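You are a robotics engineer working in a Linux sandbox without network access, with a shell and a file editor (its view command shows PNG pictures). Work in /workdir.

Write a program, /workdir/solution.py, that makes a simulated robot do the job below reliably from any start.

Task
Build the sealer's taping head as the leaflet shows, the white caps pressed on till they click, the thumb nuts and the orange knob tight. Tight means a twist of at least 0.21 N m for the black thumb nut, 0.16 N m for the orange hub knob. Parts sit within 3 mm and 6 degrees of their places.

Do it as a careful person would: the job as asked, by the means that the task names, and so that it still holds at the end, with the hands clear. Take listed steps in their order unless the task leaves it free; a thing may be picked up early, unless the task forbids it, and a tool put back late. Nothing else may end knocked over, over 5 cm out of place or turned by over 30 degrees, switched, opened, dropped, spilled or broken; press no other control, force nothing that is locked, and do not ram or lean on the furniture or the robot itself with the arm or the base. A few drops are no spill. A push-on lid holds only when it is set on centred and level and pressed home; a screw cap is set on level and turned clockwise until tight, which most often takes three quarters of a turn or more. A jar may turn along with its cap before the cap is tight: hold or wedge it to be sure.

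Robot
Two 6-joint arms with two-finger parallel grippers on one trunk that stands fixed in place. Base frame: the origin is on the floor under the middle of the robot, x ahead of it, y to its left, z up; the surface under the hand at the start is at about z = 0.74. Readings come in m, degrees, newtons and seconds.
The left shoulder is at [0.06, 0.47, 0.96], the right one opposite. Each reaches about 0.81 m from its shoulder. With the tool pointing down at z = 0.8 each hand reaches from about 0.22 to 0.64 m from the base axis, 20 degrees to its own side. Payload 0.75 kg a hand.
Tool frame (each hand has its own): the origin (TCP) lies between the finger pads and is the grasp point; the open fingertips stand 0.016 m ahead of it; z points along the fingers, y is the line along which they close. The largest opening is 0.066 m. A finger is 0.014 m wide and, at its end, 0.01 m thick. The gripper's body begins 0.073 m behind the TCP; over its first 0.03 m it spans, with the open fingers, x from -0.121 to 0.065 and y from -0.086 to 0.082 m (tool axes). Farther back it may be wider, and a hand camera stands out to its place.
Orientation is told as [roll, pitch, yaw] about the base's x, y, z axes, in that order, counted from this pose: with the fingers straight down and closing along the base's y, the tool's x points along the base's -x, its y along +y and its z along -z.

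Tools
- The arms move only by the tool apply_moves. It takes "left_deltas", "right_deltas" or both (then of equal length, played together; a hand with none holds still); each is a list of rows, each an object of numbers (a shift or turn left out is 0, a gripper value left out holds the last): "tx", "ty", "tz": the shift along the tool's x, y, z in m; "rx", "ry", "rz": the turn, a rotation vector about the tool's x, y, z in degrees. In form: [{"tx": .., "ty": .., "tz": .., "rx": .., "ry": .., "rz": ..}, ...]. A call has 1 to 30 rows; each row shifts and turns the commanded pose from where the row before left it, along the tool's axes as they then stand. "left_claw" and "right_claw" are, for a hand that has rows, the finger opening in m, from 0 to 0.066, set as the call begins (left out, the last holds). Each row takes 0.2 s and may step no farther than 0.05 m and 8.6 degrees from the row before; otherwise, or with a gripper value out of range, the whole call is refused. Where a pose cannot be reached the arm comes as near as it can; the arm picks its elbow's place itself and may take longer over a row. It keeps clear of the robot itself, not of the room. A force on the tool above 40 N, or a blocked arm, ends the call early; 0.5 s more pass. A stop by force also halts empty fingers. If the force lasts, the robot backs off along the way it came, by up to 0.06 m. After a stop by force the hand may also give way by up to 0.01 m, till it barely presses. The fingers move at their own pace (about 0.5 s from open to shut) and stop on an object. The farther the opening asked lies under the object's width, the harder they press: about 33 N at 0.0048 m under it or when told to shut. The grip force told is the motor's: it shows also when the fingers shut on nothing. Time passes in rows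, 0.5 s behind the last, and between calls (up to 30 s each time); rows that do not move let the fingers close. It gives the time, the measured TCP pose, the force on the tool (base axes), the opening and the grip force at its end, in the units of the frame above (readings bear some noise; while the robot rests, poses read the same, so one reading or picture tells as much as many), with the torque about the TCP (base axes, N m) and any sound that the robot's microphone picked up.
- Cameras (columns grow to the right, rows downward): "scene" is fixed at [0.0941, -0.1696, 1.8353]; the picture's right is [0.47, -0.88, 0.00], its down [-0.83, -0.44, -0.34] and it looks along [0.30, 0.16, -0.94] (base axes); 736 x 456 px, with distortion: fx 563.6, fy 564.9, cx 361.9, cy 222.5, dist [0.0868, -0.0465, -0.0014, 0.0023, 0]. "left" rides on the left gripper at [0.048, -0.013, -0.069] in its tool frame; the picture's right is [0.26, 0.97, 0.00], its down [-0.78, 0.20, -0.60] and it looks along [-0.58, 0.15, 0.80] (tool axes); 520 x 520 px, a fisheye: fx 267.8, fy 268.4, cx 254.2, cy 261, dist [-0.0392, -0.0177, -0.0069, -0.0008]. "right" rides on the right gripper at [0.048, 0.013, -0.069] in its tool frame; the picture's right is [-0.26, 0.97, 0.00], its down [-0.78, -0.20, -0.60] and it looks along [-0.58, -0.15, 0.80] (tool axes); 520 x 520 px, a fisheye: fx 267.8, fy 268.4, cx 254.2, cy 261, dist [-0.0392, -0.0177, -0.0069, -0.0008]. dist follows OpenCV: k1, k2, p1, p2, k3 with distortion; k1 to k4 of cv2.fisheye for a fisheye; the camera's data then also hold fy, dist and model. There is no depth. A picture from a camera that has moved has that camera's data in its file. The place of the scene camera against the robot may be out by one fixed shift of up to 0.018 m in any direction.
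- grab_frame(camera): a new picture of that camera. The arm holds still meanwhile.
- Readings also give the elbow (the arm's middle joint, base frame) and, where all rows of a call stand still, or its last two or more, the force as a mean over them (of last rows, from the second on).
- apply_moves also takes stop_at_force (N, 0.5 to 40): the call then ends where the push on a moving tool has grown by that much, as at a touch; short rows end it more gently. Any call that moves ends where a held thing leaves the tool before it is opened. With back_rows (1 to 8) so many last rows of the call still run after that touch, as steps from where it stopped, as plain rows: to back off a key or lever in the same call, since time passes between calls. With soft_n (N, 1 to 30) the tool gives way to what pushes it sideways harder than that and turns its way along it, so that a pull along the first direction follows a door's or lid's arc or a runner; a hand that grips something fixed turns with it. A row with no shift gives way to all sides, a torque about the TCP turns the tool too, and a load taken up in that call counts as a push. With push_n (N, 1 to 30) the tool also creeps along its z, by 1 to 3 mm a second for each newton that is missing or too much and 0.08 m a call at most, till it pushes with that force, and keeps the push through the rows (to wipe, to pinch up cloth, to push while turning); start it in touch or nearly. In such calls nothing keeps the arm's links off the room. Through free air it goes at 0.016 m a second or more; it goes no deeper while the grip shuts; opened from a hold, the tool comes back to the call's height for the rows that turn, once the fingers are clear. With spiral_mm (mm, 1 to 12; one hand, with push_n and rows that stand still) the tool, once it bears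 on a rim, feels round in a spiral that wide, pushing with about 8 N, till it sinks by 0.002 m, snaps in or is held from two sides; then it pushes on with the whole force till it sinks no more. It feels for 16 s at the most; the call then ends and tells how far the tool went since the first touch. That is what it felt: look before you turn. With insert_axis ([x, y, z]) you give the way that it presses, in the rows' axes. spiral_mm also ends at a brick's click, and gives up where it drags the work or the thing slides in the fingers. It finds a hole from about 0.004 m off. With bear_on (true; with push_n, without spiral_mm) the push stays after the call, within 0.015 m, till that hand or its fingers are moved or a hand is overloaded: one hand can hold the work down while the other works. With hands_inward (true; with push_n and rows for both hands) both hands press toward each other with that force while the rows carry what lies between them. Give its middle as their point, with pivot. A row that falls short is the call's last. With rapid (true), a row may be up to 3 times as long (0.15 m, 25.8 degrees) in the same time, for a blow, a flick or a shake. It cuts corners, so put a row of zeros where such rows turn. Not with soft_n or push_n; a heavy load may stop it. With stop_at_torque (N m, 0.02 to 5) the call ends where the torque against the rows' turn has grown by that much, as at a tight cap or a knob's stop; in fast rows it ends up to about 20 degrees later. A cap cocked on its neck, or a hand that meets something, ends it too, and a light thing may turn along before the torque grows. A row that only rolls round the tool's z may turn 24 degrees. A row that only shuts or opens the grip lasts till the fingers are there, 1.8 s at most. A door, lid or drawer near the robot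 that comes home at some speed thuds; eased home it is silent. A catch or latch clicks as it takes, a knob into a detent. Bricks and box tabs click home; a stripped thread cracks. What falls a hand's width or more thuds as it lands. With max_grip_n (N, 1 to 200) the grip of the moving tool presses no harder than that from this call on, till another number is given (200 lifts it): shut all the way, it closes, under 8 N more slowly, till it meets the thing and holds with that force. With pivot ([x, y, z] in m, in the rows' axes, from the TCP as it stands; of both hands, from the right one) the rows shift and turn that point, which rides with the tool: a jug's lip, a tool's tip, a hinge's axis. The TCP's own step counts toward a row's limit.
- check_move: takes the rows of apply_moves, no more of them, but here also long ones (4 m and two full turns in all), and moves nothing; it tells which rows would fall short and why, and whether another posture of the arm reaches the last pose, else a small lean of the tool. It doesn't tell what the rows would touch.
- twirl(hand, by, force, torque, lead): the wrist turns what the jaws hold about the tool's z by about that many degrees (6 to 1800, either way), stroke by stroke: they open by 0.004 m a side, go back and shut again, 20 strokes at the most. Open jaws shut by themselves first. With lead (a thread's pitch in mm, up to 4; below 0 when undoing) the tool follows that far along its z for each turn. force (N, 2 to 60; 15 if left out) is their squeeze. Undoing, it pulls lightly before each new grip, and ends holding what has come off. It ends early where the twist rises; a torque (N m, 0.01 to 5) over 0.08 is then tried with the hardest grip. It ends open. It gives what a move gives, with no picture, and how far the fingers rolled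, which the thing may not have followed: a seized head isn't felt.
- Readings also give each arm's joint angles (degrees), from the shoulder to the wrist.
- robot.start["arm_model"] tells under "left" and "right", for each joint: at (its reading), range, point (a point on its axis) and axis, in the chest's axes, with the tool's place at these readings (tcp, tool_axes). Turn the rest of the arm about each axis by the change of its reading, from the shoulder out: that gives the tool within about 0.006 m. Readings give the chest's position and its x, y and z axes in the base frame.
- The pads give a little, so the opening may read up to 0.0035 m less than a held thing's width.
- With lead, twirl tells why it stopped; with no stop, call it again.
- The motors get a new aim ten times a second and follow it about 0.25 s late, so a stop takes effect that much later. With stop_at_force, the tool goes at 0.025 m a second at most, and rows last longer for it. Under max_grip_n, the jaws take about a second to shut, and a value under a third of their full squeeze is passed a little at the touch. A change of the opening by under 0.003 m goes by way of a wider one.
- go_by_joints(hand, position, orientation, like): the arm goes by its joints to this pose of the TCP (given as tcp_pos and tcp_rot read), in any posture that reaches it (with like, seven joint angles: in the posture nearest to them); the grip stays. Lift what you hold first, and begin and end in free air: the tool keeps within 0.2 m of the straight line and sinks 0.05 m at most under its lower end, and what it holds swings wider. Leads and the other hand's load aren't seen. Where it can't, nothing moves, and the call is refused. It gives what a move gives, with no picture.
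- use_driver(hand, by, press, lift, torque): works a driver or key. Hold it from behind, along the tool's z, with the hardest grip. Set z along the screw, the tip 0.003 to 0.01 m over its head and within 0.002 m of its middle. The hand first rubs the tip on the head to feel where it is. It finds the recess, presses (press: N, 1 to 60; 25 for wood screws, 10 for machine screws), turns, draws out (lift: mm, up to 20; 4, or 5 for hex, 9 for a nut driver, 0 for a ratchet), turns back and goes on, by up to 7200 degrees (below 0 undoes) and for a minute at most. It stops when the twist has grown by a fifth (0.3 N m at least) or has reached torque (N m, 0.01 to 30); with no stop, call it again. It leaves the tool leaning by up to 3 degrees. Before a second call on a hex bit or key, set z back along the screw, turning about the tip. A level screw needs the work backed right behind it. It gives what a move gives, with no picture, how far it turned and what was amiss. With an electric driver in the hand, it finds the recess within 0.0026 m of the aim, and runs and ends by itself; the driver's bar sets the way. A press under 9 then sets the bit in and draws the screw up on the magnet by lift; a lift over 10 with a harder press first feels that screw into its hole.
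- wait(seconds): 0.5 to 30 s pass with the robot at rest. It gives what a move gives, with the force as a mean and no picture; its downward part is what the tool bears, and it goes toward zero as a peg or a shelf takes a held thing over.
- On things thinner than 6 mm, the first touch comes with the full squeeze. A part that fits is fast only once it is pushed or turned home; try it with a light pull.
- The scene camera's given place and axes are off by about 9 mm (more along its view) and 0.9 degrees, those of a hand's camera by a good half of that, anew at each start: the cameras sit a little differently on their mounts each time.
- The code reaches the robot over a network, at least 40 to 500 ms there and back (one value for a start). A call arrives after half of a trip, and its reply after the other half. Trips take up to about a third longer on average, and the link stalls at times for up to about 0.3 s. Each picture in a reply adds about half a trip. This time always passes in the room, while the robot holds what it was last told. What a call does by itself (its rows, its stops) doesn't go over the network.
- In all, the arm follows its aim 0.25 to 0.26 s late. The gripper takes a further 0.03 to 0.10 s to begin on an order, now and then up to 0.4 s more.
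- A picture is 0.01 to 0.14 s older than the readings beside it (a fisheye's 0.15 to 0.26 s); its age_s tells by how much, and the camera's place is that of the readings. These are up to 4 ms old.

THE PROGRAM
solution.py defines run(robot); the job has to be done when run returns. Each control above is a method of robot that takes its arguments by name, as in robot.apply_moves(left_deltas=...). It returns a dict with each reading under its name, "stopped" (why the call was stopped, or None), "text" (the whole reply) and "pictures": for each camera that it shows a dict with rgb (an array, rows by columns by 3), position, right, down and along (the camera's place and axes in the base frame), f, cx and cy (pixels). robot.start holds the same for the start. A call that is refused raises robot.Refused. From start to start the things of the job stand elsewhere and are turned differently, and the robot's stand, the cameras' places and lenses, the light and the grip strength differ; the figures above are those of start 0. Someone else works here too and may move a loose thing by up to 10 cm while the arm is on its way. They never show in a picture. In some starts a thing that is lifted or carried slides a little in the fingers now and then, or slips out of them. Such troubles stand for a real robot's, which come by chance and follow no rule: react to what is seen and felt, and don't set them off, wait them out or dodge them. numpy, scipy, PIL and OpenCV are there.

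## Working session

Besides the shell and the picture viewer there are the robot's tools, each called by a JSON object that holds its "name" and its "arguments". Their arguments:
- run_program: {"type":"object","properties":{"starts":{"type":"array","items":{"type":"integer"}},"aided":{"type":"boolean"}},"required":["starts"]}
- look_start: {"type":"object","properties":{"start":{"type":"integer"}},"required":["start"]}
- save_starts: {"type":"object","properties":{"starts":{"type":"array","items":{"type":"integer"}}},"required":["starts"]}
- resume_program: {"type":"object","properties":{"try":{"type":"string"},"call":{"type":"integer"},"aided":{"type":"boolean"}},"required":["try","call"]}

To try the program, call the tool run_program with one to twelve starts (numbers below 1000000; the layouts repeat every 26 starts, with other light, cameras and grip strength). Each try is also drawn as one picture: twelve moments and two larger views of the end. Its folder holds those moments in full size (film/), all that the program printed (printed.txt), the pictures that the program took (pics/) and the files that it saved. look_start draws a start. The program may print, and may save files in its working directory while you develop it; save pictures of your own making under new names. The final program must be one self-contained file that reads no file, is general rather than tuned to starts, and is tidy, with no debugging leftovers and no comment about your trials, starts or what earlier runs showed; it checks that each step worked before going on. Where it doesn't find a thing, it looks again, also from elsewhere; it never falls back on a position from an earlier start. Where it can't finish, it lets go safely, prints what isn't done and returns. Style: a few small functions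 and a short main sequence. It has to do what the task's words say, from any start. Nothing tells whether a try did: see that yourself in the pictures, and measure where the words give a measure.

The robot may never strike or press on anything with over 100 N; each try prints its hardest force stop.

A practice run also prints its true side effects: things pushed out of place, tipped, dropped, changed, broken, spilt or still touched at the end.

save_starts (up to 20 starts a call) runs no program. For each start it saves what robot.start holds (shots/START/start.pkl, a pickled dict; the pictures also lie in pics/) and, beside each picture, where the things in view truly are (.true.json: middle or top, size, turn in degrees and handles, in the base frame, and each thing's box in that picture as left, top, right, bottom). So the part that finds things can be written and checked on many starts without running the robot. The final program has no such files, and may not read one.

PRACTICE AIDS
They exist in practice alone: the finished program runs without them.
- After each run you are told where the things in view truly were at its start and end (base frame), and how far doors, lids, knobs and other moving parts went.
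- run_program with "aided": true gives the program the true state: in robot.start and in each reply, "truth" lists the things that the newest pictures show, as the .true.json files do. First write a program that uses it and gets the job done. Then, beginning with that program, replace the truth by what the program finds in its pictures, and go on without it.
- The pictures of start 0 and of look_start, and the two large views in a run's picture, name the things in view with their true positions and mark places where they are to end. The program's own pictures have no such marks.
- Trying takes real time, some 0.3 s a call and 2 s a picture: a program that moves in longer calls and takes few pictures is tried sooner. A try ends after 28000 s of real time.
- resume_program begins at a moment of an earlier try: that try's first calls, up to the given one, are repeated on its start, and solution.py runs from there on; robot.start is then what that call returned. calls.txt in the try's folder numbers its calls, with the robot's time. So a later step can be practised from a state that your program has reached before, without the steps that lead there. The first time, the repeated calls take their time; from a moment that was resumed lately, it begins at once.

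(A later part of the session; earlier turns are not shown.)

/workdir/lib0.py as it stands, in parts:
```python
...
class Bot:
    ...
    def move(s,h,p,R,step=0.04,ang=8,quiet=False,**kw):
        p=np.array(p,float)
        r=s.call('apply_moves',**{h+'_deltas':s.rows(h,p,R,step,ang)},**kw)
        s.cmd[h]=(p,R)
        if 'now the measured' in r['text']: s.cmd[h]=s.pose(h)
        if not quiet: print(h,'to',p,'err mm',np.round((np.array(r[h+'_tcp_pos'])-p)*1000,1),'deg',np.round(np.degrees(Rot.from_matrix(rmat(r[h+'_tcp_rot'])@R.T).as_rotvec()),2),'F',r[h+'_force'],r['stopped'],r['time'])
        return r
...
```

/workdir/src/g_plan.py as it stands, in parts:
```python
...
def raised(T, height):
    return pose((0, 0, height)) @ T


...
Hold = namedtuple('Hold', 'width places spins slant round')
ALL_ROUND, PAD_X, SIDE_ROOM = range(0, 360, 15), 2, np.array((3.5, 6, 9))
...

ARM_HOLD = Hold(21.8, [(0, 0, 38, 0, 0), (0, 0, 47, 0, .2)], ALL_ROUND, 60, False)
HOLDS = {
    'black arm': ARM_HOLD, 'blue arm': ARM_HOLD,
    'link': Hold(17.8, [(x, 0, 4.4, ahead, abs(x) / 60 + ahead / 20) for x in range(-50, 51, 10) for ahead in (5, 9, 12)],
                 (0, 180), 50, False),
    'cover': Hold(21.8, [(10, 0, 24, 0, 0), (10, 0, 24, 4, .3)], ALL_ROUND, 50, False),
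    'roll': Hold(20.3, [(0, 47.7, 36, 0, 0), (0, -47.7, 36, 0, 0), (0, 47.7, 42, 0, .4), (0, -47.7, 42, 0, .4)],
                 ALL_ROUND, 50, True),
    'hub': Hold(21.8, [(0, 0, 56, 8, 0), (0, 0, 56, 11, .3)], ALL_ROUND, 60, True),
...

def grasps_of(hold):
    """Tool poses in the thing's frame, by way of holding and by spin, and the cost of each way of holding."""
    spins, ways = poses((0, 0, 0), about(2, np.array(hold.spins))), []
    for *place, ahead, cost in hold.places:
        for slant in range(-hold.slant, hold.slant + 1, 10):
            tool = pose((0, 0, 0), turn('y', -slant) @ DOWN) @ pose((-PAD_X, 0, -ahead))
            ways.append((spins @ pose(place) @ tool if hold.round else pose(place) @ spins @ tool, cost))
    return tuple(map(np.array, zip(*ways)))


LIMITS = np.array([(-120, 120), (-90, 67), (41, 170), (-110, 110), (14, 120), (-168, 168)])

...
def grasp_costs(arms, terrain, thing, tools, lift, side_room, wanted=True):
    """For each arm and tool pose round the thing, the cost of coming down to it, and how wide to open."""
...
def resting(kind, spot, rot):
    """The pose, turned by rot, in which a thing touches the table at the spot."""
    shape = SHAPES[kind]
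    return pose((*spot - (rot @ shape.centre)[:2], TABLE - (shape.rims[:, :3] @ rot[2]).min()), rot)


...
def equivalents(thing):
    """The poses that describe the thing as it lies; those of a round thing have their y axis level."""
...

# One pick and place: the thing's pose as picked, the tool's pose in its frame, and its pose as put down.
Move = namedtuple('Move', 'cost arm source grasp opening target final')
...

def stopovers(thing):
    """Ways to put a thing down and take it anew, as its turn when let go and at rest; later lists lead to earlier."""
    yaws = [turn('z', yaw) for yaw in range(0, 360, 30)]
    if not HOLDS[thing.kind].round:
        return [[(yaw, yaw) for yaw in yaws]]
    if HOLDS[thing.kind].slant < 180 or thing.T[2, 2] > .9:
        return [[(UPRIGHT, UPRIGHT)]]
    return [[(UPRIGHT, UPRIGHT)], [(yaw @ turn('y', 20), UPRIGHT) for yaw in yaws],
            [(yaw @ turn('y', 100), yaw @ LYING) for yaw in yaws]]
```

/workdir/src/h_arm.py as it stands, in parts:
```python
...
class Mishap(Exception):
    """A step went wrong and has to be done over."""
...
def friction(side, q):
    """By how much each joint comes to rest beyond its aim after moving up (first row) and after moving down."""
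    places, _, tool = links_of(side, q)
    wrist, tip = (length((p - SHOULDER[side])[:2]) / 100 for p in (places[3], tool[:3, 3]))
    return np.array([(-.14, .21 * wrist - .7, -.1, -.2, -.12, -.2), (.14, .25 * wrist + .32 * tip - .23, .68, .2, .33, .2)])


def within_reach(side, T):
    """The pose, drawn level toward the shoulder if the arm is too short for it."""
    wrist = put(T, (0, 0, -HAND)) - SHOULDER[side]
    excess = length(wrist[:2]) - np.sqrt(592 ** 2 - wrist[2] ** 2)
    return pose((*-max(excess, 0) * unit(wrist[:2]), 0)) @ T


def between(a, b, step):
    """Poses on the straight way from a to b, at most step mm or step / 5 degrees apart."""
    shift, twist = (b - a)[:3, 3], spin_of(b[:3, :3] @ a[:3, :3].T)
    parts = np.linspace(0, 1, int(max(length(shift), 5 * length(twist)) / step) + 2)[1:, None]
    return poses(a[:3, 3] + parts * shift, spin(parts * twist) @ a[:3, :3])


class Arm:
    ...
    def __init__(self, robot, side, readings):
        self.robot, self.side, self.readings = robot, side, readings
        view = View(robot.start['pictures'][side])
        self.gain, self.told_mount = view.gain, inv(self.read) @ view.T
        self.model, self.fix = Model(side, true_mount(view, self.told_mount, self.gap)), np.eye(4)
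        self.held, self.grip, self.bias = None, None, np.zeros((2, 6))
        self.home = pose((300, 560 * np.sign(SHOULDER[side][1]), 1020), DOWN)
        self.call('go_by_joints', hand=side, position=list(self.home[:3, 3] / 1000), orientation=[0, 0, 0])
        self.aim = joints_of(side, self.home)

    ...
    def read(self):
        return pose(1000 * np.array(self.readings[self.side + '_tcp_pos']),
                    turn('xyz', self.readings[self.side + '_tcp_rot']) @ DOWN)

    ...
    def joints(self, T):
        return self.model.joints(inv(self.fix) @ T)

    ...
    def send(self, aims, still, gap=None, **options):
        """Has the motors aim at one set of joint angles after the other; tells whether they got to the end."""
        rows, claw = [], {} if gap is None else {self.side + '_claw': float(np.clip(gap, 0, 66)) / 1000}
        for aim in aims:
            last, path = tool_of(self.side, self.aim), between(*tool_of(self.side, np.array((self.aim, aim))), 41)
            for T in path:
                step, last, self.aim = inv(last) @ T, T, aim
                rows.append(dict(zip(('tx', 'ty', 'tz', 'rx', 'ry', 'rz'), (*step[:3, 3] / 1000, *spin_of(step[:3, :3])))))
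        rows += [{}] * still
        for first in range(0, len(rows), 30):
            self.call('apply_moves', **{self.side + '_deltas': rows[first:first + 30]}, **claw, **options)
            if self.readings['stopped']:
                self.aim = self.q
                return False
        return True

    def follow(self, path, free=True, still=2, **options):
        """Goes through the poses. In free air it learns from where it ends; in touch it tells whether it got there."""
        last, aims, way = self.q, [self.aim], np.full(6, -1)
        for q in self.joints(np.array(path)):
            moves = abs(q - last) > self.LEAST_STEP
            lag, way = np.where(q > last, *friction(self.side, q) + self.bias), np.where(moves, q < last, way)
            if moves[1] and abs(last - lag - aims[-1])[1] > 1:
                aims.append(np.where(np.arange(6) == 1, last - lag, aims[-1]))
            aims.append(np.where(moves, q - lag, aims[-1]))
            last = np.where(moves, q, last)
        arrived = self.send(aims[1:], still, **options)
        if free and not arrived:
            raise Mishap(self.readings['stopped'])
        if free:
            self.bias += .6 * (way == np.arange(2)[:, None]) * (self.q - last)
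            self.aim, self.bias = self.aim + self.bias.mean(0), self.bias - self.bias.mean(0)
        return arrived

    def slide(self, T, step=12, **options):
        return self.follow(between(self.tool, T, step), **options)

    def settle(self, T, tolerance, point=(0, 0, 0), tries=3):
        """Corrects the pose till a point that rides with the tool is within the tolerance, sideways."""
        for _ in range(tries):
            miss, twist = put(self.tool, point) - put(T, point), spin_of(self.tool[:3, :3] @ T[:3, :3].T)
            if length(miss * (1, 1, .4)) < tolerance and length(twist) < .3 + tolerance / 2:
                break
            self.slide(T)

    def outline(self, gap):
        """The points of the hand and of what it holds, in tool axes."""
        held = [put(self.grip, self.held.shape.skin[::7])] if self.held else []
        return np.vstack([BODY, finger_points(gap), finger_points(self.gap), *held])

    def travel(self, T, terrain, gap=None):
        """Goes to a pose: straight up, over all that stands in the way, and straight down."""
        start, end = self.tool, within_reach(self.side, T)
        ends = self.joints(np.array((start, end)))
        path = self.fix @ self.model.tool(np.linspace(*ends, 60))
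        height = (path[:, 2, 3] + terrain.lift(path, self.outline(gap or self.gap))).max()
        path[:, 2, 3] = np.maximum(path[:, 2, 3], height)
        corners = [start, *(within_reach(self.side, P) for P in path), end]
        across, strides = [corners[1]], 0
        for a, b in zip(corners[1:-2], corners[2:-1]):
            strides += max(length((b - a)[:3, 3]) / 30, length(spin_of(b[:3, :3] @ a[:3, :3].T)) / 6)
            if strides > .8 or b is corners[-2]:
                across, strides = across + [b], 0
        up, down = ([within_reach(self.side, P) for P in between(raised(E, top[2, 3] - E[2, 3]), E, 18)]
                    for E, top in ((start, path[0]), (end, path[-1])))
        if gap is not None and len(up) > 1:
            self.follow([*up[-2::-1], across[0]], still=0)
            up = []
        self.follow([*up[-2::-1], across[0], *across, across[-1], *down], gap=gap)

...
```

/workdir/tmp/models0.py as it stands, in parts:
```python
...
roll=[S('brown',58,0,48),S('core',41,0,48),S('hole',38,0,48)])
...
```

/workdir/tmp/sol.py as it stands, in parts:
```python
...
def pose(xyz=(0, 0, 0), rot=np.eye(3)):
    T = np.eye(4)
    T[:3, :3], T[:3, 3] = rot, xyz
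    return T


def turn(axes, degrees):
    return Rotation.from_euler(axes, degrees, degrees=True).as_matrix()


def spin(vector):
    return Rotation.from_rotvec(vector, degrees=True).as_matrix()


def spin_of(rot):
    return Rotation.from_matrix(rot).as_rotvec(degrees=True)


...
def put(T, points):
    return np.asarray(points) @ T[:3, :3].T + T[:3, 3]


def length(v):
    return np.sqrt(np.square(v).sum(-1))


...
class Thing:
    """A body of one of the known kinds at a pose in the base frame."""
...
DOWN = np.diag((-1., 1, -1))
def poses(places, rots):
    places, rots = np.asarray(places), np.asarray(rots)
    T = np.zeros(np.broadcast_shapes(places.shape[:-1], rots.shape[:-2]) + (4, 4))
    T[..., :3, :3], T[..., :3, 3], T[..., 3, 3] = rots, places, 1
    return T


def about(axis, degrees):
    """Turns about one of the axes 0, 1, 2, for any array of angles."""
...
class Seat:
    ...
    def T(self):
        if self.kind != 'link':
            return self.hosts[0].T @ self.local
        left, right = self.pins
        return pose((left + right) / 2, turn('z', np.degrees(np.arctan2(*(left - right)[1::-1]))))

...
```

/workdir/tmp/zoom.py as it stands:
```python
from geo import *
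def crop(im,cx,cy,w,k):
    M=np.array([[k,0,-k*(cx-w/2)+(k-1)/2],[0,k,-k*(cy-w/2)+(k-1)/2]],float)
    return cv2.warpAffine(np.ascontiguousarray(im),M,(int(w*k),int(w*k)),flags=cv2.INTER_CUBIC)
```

View /workdir/start0/pics/000_scene.png

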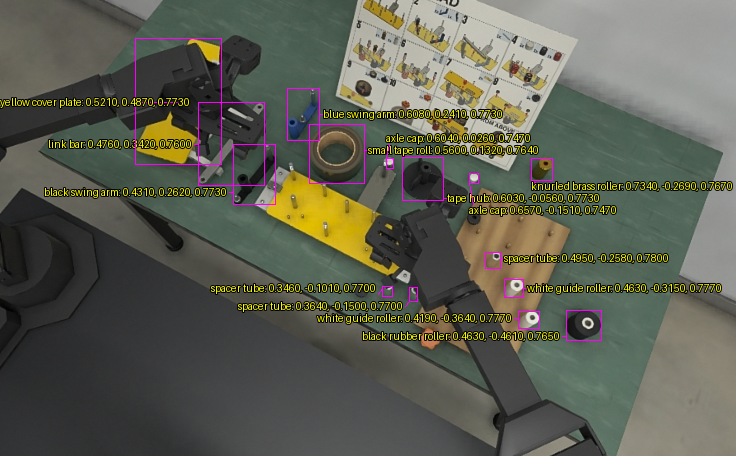

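```bash
cd /workdir; python3 - <<'E'
import re
p='src/g_plan.py'; s=open(p).read()
s=s.replace("""    'roll': Hold(20.3, [(0, 47.7, 36, 0, 0), (0, -47.7, 36, 0, 0), (0, 47.7, 42, 0, .4), (0, -47.7, 42, 0, .4)],
                 ALL_ROUND, 50, True),""","""    'roll': Hold(24, [(0, side * 46, z, 0, cost) for side in (1, -1) for z, cost in ((38, 0), (43, .3), (47, .8))],
                 ALL_ROUND, 50, True),""")
s=s.replace("ARM_HOLD = Hold(21.8, [(0, 0, 38, 0, 0), (0, 0, 47, 0, .2)], ALL_ROUND, 60, False)","ARM_HOLD = Hold(21.8, [(0, 0, 46, 0, 0), (0, 0, 38, 0, .3)], ALL_ROUND, 60, False)")
a=s.index("def grasps_of"); b=s.index("LIMITS =")
s=s[:a]+'''SCREWS = ('nut', 'knob')


def grasps_of(kind):
    """Tool poses in the thing's frame, and their costs, by way of holding and by spin."""
    hold, ways = HOLDS[kind], []
    spins = np.array(hold.spins)
    awkward = {'knob': 3 * (spins % 60 != 30)}.get(kind, 1.5 * ('arm' in kind) * abs(np.cos(np.radians(spins))) ** 2)
    spins = poses((0, 0, 0), about(2, spins))
    for *place, ahead, cost in hold.places:
        for slant in range(-hold.slant, hold.slant + 1, 10):
            tool = pose((0, 0, 0), turn('y', -slant) @ DOWN) @ pose((-PAD_X * (kind not in SCREWS), 0, -ahead))
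            ways.append((spins @ pose(place) @ tool if hold.round else pose(place) @ spins @ tool, cost + awkward))
    return tuple(map(np.array, zip(*ways)))


'''+s[b:]
a=s.index("# One pick and place"); b=s.index("def stopovers")
s=s[:a]+'''def sweeps(cost):
    """For grasp costs by spin, how many degrees the hand can turn clockwise from each spin."""
    free = np.cumprod([np.roll(np.isfinite(cost), k, -1) for k in range(17)], 0)
    return ALL_ROUND.step * free[1:].sum(0)


# One pick and place: the thing's pose as picked, the tool's pose in its frame, and its pose as put down.
Move = namedtuple('Move', 'cost arm thing source grasp opening target final')


def plan_move(arms, terrain, spots, thing, goal, entry, shuffle=0):
    """The first move of the cheapest way to bring the thing to the goal, by way of one of the spots where need be.

    Entry is how far the thing slides down a post there; it may be let go a little before it is down."""
    kind, hold = thing.kind, HOLDS[thing.kind]
    grasps, hold_costs = grasps_of(kind)
    hold_costs = hold_costs + shuffle * np.random.random(hold_costs.shape)

    def taking(T, wanted=True):
        cost, opening = grasp_costs(arms, terrain, Thing(kind, T), T @ grasps, 30, SIDE_ROOM, wanted)
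        return cost + hold_costs, opening

    def leaving(T, lift, extra, screwing=False):
        cost = grasp_costs(arms, terrain, Thing(kind, T), T @ grasps, lift, SIDE_ROOM[:1])[0] + extra
        if screwing:
            cost += np.where(sweeps(cost) < 60, np.inf, 180 / np.maximum(sweeps(cost), 60) - .75)
        return (cost.min(2, keepdims=True), cost.argmin(2)) if hold.round else (cost, None)

    def cheapest(source, cost, opening, target, final, onward, spins):
        arm, way, k = index = np.unravel_index(np.argmin(cost + onward), cost.shape)
        yaw = 0 if spins is None else hold.spins[spins[arm, way]] - hold.spins[k]
        return Move((cost + onward)[index], arms[arm], thing, source, grasps[way, k], opening[way, k],
                    target @ pose(rot=turn('z', yaw)), final)

    def best():
        return min((cheapest(*source, *end) for source in sources for end in ends), key=lambda move: move.cost)

    sources = [(T, *taking(T)) for T in equivalents(thing)]
    ends = [(raised(goal, drop), True, *leaving(raised(goal, drop), entry + 25 - drop, drop / 12, entry and kind in SCREWS))
            for drop in (0, 12, 24) if drop <= max(entry - 15, 0)]
    for stops in stopovers(thing):
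        onward = np.min([end[2] for end in ends], 0)
        if best().cost < max(onward.min() + 2.5, 4) < np.inf:
            break
        for spot in spots:
            for let_go, rest in stops:
                remainder = (taking(resting(kind, spot, rest), np.isfinite(onward))[0] + onward).min() + 2
                if np.isfinite(remainder):
                    ends.append((resting(kind, spot, let_go), False, *leaving(resting(kind, spot, let_go), 20, remainder)))
    return best()


'''+s[b:]
open(p,'w').write(s)

p='src/h_arm.py'; s=open(p).read()
a=s.index("            if self.readings['stopped']:\n"); b=s.index("    def outline(self")
s=s[:a]+'''            if self.readings['stopped']:
                self.aim = self.q - friction(self.side, self.q).mean(0)
                return False
        return True

    def follow(self, path, free=True, still=3, **options):
        """Goes through the poses. In free air it learns from where it ends; in touch it tells whether it got there."""
        last, aims, way = self.q, [self.aim], np.full(6, -1)
        postures = self.joints(np.array(path))
        if postures[:, 2].min() < 30:
            raise Mishap('a place is out of reach')
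        for q in postures:
            moves = abs(q - last) > self.LEAST_STEP
            lag, way = np.where(q > last, *friction(self.side, q) + self.bias), np.where(moves, q < last, way)
            if moves[1] and abs(last - lag - aims[-1])[1] > 1:
                aims.append(np.where(np.arange(6) == 1, last - lag, aims[-1]))
            aims.append(np.where(moves, q - lag, aims[-1]))
            last = np.where(moves, q, last)
        arrived = self.send(aims[1:], still, **options)
        self.landing = way, self.q - last
        if free and not arrived:
            raise Mishap(self.readings['stopped'])
        if free and still:
            self.learn()
        return arrived

    def learn(self):
        """Takes how the last move landed to heart: a small miss is friction, a large one an error in the aim."""
        way, miss = self.landing
        lost = abs(miss) > 1
        self.bias += .6 * (way == np.arange(2)[:, None]) * miss * ~lost
        self.aim, self.bias = self.aim + self.bias.mean(0) + miss * lost, self.bias - self.bias.mean(0)

    def slide(self, T, step=12, **options):
        return self.follow(between(self.tool, T, step), **options)

    def rise(self, height):
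        self.slide(within_reach(self.side, raised(self.tool, height)))

    def descend(self, T):
        """Comes down to a pose in short, slow moves; tells whether the way was free."""
        for stage in between(self.tool, T, 14):
            if not self.slide(stage, 5, free=False, still=2) or (self.tool - stage)[2, 3] > 3.5:
                return False
            self.learn()
        return True

    def settle(self, T, tolerance, point=(0, 0, 0), tries=3):
        """Corrects the pose till a point that rides with the tool is within the tolerance, sideways."""
        for _ in range(tries):
            miss, twist = put(self.tool, point) - put(T, point), spin_of(self.tool[:3, :3] @ T[:3, :3].T)
            if length(miss * (1, 1, .4)) < tolerance and length(twist) < .3 + tolerance / 2:
                break
            self.slide(T)

    def press(self, force, rows=2, **options):
        """Pushes straight down with a force."""
        down = -(self.tool[2, :3])
        if self.send([], rows, push_n=force, insert_axis=[float(v) for v in down], **options):
            self.aim = self.q

'''+s[b:]
s=s.replace("self.follow([*up[-2::-1], across[0], *across, across[-1], *down], gap=gap)","self.follow([*up[-2::-1], across[0], *across, across[-1], *down], still=5, gap=gap)")
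s=s.replace("self.held, self.grip, self.bias = None, None, np.zeros((2, 6))","self.held, self.grip, self.bias, self.landing = None, None, np.zeros((2, 6)), None")
open(p,'w').write(s)
E
grep -n "fit_thing(\|support(" src/i_bench.py; tail -30 runs/011_start2/log.txt | cut -c1-330; cat tmp/dv.py | head -60
```

```text
46:            if support(plate, [view], [])[0] > .35:
70:            score, count = support(thing, near, self.scene, 3) if len(near) > 2 else (1, 0)
 214  416.9    r free n1 to [298.1  52.9 816.6] miss [-1.  -1.8 -2.4] [-0.41  0.15  0.11] F[ -6.6 -18.7  -0.7]
 215  418.1    call apply_moves {} gap 47.1 grip 21.3 F [-6.5, -17.4, -0.8] Tq [0.28, -0.02, 0.03]  ['stops so far: 1, the hardest at 49 N']
 215  418.1    r free n1 to [298.1  52.9 816.6] miss [-0.6 -0.9 -1.5] [-0.28  0.1   0.13] F[ -6.5 -17.4  -0.8]
 216  419.8    call apply_moves {} gap 47.1 grip 21.5 F [2.4, 5.9, 2.6] Tq [-0.3, 0.13, -0.05]  ['stops so far: 1, the hardest at 49 N']
 216  419.8    r TOUCH n3 to [298.1  52.9 806.6] miss [0.9 1.3 1.7] [ 0.39 -0.26 -0.07] F[2.4 5.9 2.6]
 217  421.8    call apply_moves {} gap 47.1 grip 20.9 F [1.7, 2.6, 4.4] Tq [-0.32, 0.11, -0.04]  ['stops so far: 1, the hardest at 49 N']
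 217  421.8    r TOUCH n5 to [298.1  52.9 788.3] miss [1.2 1.5 2.8] [ 0.59 -0.3  -0.28] F[1.7 2.6 4.4]
 218  423.8    call apply_moves {} gap 47.1 grip 20.5 F [-3.4, -9.1, 1.3] Tq [-0.27, 0.05, -0.04]  ['stops so far: 1, the hardest at 49 N']
 218  423.8    r TOUCH n5 to [298.1  52.9 771.2] miss [-0.7 -0.  -1.4] [-0.12  0.3   0.16] F[-3.4 -9.1  1.3]
 219  425.2    call apply_moves {} gap 47.1 grip 21.4 F [0.0, -1.2, 4.4] Tq [-0.33, 0.14, -0.05]  ['stops so far: 1, the hardest at 49 N']
 219  425.2    r TOUCH n2 to [298.1  52.9 761. ] miss [0.8 1.5 1.3] [ 0.22 -0.    0.12] F[ 0.  -1.2  4.4]
 220  426.4    call apply_moves {'right_claw': np.float64(0.055)} gap 55.3 grip 0.1 F [1.7, 3.9, 3.5] Tq [-0.3, 0.03, -0.02]  ['stops so far: 1, the hardest at 49 N']
 220  426.4  check_seated
 221  429.0    call apply_moves {} gap 55.3 grip 0.0 F [0.9, 0.7, -6.6] Tq [0.25, -0.16, 0.05]  ['stops so far: 1, the hardest at 49 N']
 221  429.0    r free n7 to [296.9  54.5 867.3] miss [-0.8  0.5  1.6] [ 0.35 -0.28  0.37] F[ 0.9  0.7 -6.6]
 222  429.0   cam v222 moved [-0.  -0.2  0. ] [-0.03 -0.02 -0.03] sup ['0.53/861']
 222  429.0   fit blue arm v222 moved [ 0.1  0.1 -0. ] [-0.02  0.02 -0.83] sup 0.37/251 at [332.8  26.5 788.8]
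 222  429.0   fit black roller v222 moved [-1.1 -0.7 -0.7] [ 1.17 -0.41 -0.  ] sup 0.54/182 at [298.9  54.5 786.3]
 222  429.0 SEATED black roller [ 0.  -0.2 -0.7] [ 1.28  0.22 60.95] sup 0.54
 222  429.0 PLAN cap(287 55 746 t0L s0.42) left cost inf open 0 tilt 180>-180 tcp [-2.  0.  0.] final [296. 152. 814.] 0.7s
 222  429.0 Traceback (most recent call last):
  File "solution.py", line 1557, in run
    fit(Seat('cap',7.6,[a],85,0,58))
    ~~~^^^^^^^^^^^^^^^^^^^^^^^^^^^^^
  File "solution.py", line 1553, in fit
    t=fit_part(bench,seat); save_state(bench); return t
  File "solution.py", line 1432, in fit_part
    raise Unfinished(f'the {seat.kind} cannot be reached')
<run_path>.Unfinished: the cap cannot be reached

from sol import *
from geo import log,start,sheet,truth
from zoom import crop
import pickle,sys,time
np.set_printoptions(precision=2,suppress=True,linewidth=200)
R0=np.diag([-1.,1,-1])
from models0 import NAMES
def tcp(st,h): return pose(1000*np.array(st[h+'_tcp_pos']),turn('xyz',st[h+'_tcp_rot'])@R0)
_m={}
def mounts(s,h):
    if (s,h) not in _m:
        st=start(s); v=View(st['pictures'][h]); told=inv(tcp(st,h))@v.T; _m[s,h]=told,true_mount(v,told,66)
    return _m[s,h]
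def mkview(l,s):
    h=l['cam']; told,m=mounts(s,h); v=View(l['pic']); v.read=v.T@inv(told); v.T=v.read@m; v.mount=m; v.hand=h; v.q=l['st'][h+'_joint angles']
    blank_hand(v,v.read,l['st'][h+'_finger_gap']*1000); return v
def overlay(v,things,scene,k=1.5,dim=True):
    im=(255*(np.clip(v.rgb,0,255)/255.)**.8*(np.where(v.clear,1,.6)[...,None] if dim else 1)).astype(np.uint8); im=cv2.resize(im,None,fx=k,fy=k,interpolation=cv2.INTER_CUBIC)
    for t in things:
        f=trace(v,*visible_edges(v,t,scene),2)
        if not len(f.points): continue
        w=match(f,np.zeros(len(f.points)),2)[1]
        for u,wi in zip(v.pixels(f.points),w): cv2.circle(im,tuple(np.rint(((u+.5)*k-.5)*16).astype(int)),9,(0,255,255) if wi>.25 else (255,0,255),-1,cv2.LINE_AA,4)
    return im[::-1,::-1]
def truth_things(s,SH):
    out=[]
    for t in truth(s%26):
        n=NAMES[t['name']].replace('_',' ')
        if t['tilt']>1: continue
        sh=SH[n]; P=sh.rims[:,:3]; c=(P.min(0)+P.max(0))/2
        if n in('hub','knob'): c[:2]=0
        R=turn('z',t['yaw']+(90 if n=='cover' else 0)); p=1000*np.array(t['centre'])-R@c; p[2]=1000*t['foot_top_z'][0]
        th=Thing(n,pose(p,R)); th.shape=sh; out.append(th)
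    return out
def coarse_cam(v,things,scene,sig=(10,10,10,2,2,2),rng=np.random.default_rng(0)):
    E=[]
    for t in things:
        p,n,c,o=visible_edges(v,t,scene); k=np.flatnonzero(o&~np.isin(c,('steel','hole','bush','core','grey')))
        k=k[np.linspace(0,len(k)-1,min(len(k),int(8+t.shape.radius/4))).astype(int)]; E.append((p[k],n[k],c[k]))
    p,n,c=map(np.concatenate,zip(*E)); x=np.zeros(6); C=np.diag(np.square(sig)).astype(float); e=v.eye.copy()
    if len(p)<10: return
    for dl in (6,5,4,3,2):
        X=rng.multivariate_normal(x,C,2000); R=spin(X[:,3:]); sc=-.1*((X/sig)**2).sum(1)
        for side in(-1,1):
            code=v.at(v.code,v.pixels((p+side*dl*n-e)@R.transpose(0,2,1)+e+X[:,None,:3]))
            for col in set(c): sc-=side*COLOURS[col][code[:,c==col]].sum(1)
        B=X[np.argsort(-sc)[:40]]; x=B.mean(0); C=np.cov(B.T)*1.5+np.diag([.3]*3+[.005]*3)
    v.T=inv(pose(e+x[:3],spin(x[3:]))@pose(-e))@v.T
def survey(s):
    d=pickle.load(open(f'/workdir/runs/009_start{s}/survey.pkl','rb'))
    for l in d['log']:
        if l['kind']=='pic': l['pic']['rgb']=cv2.imdecode(l['pic']['rgb'],1)
    return d['log']
def calibrated(s,order=(3,4,12,13,14,2,5)):
    import os
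    V=[mkview(l,s) for l in survey(s) if l['kind']=='pic']; f=f'/workdir/tmp/cal{s}.pkl'
    for v in V: v.q=joints_of(v.hand,v.read)
    if os.path.exists(f): plT,M=pickle.load(open(f,'rb')); plate=Thing('plate',plT)
    else:
        M={h:Model(h,mounts(s,h)[1]) for h in('left','right')}; plate=None
```

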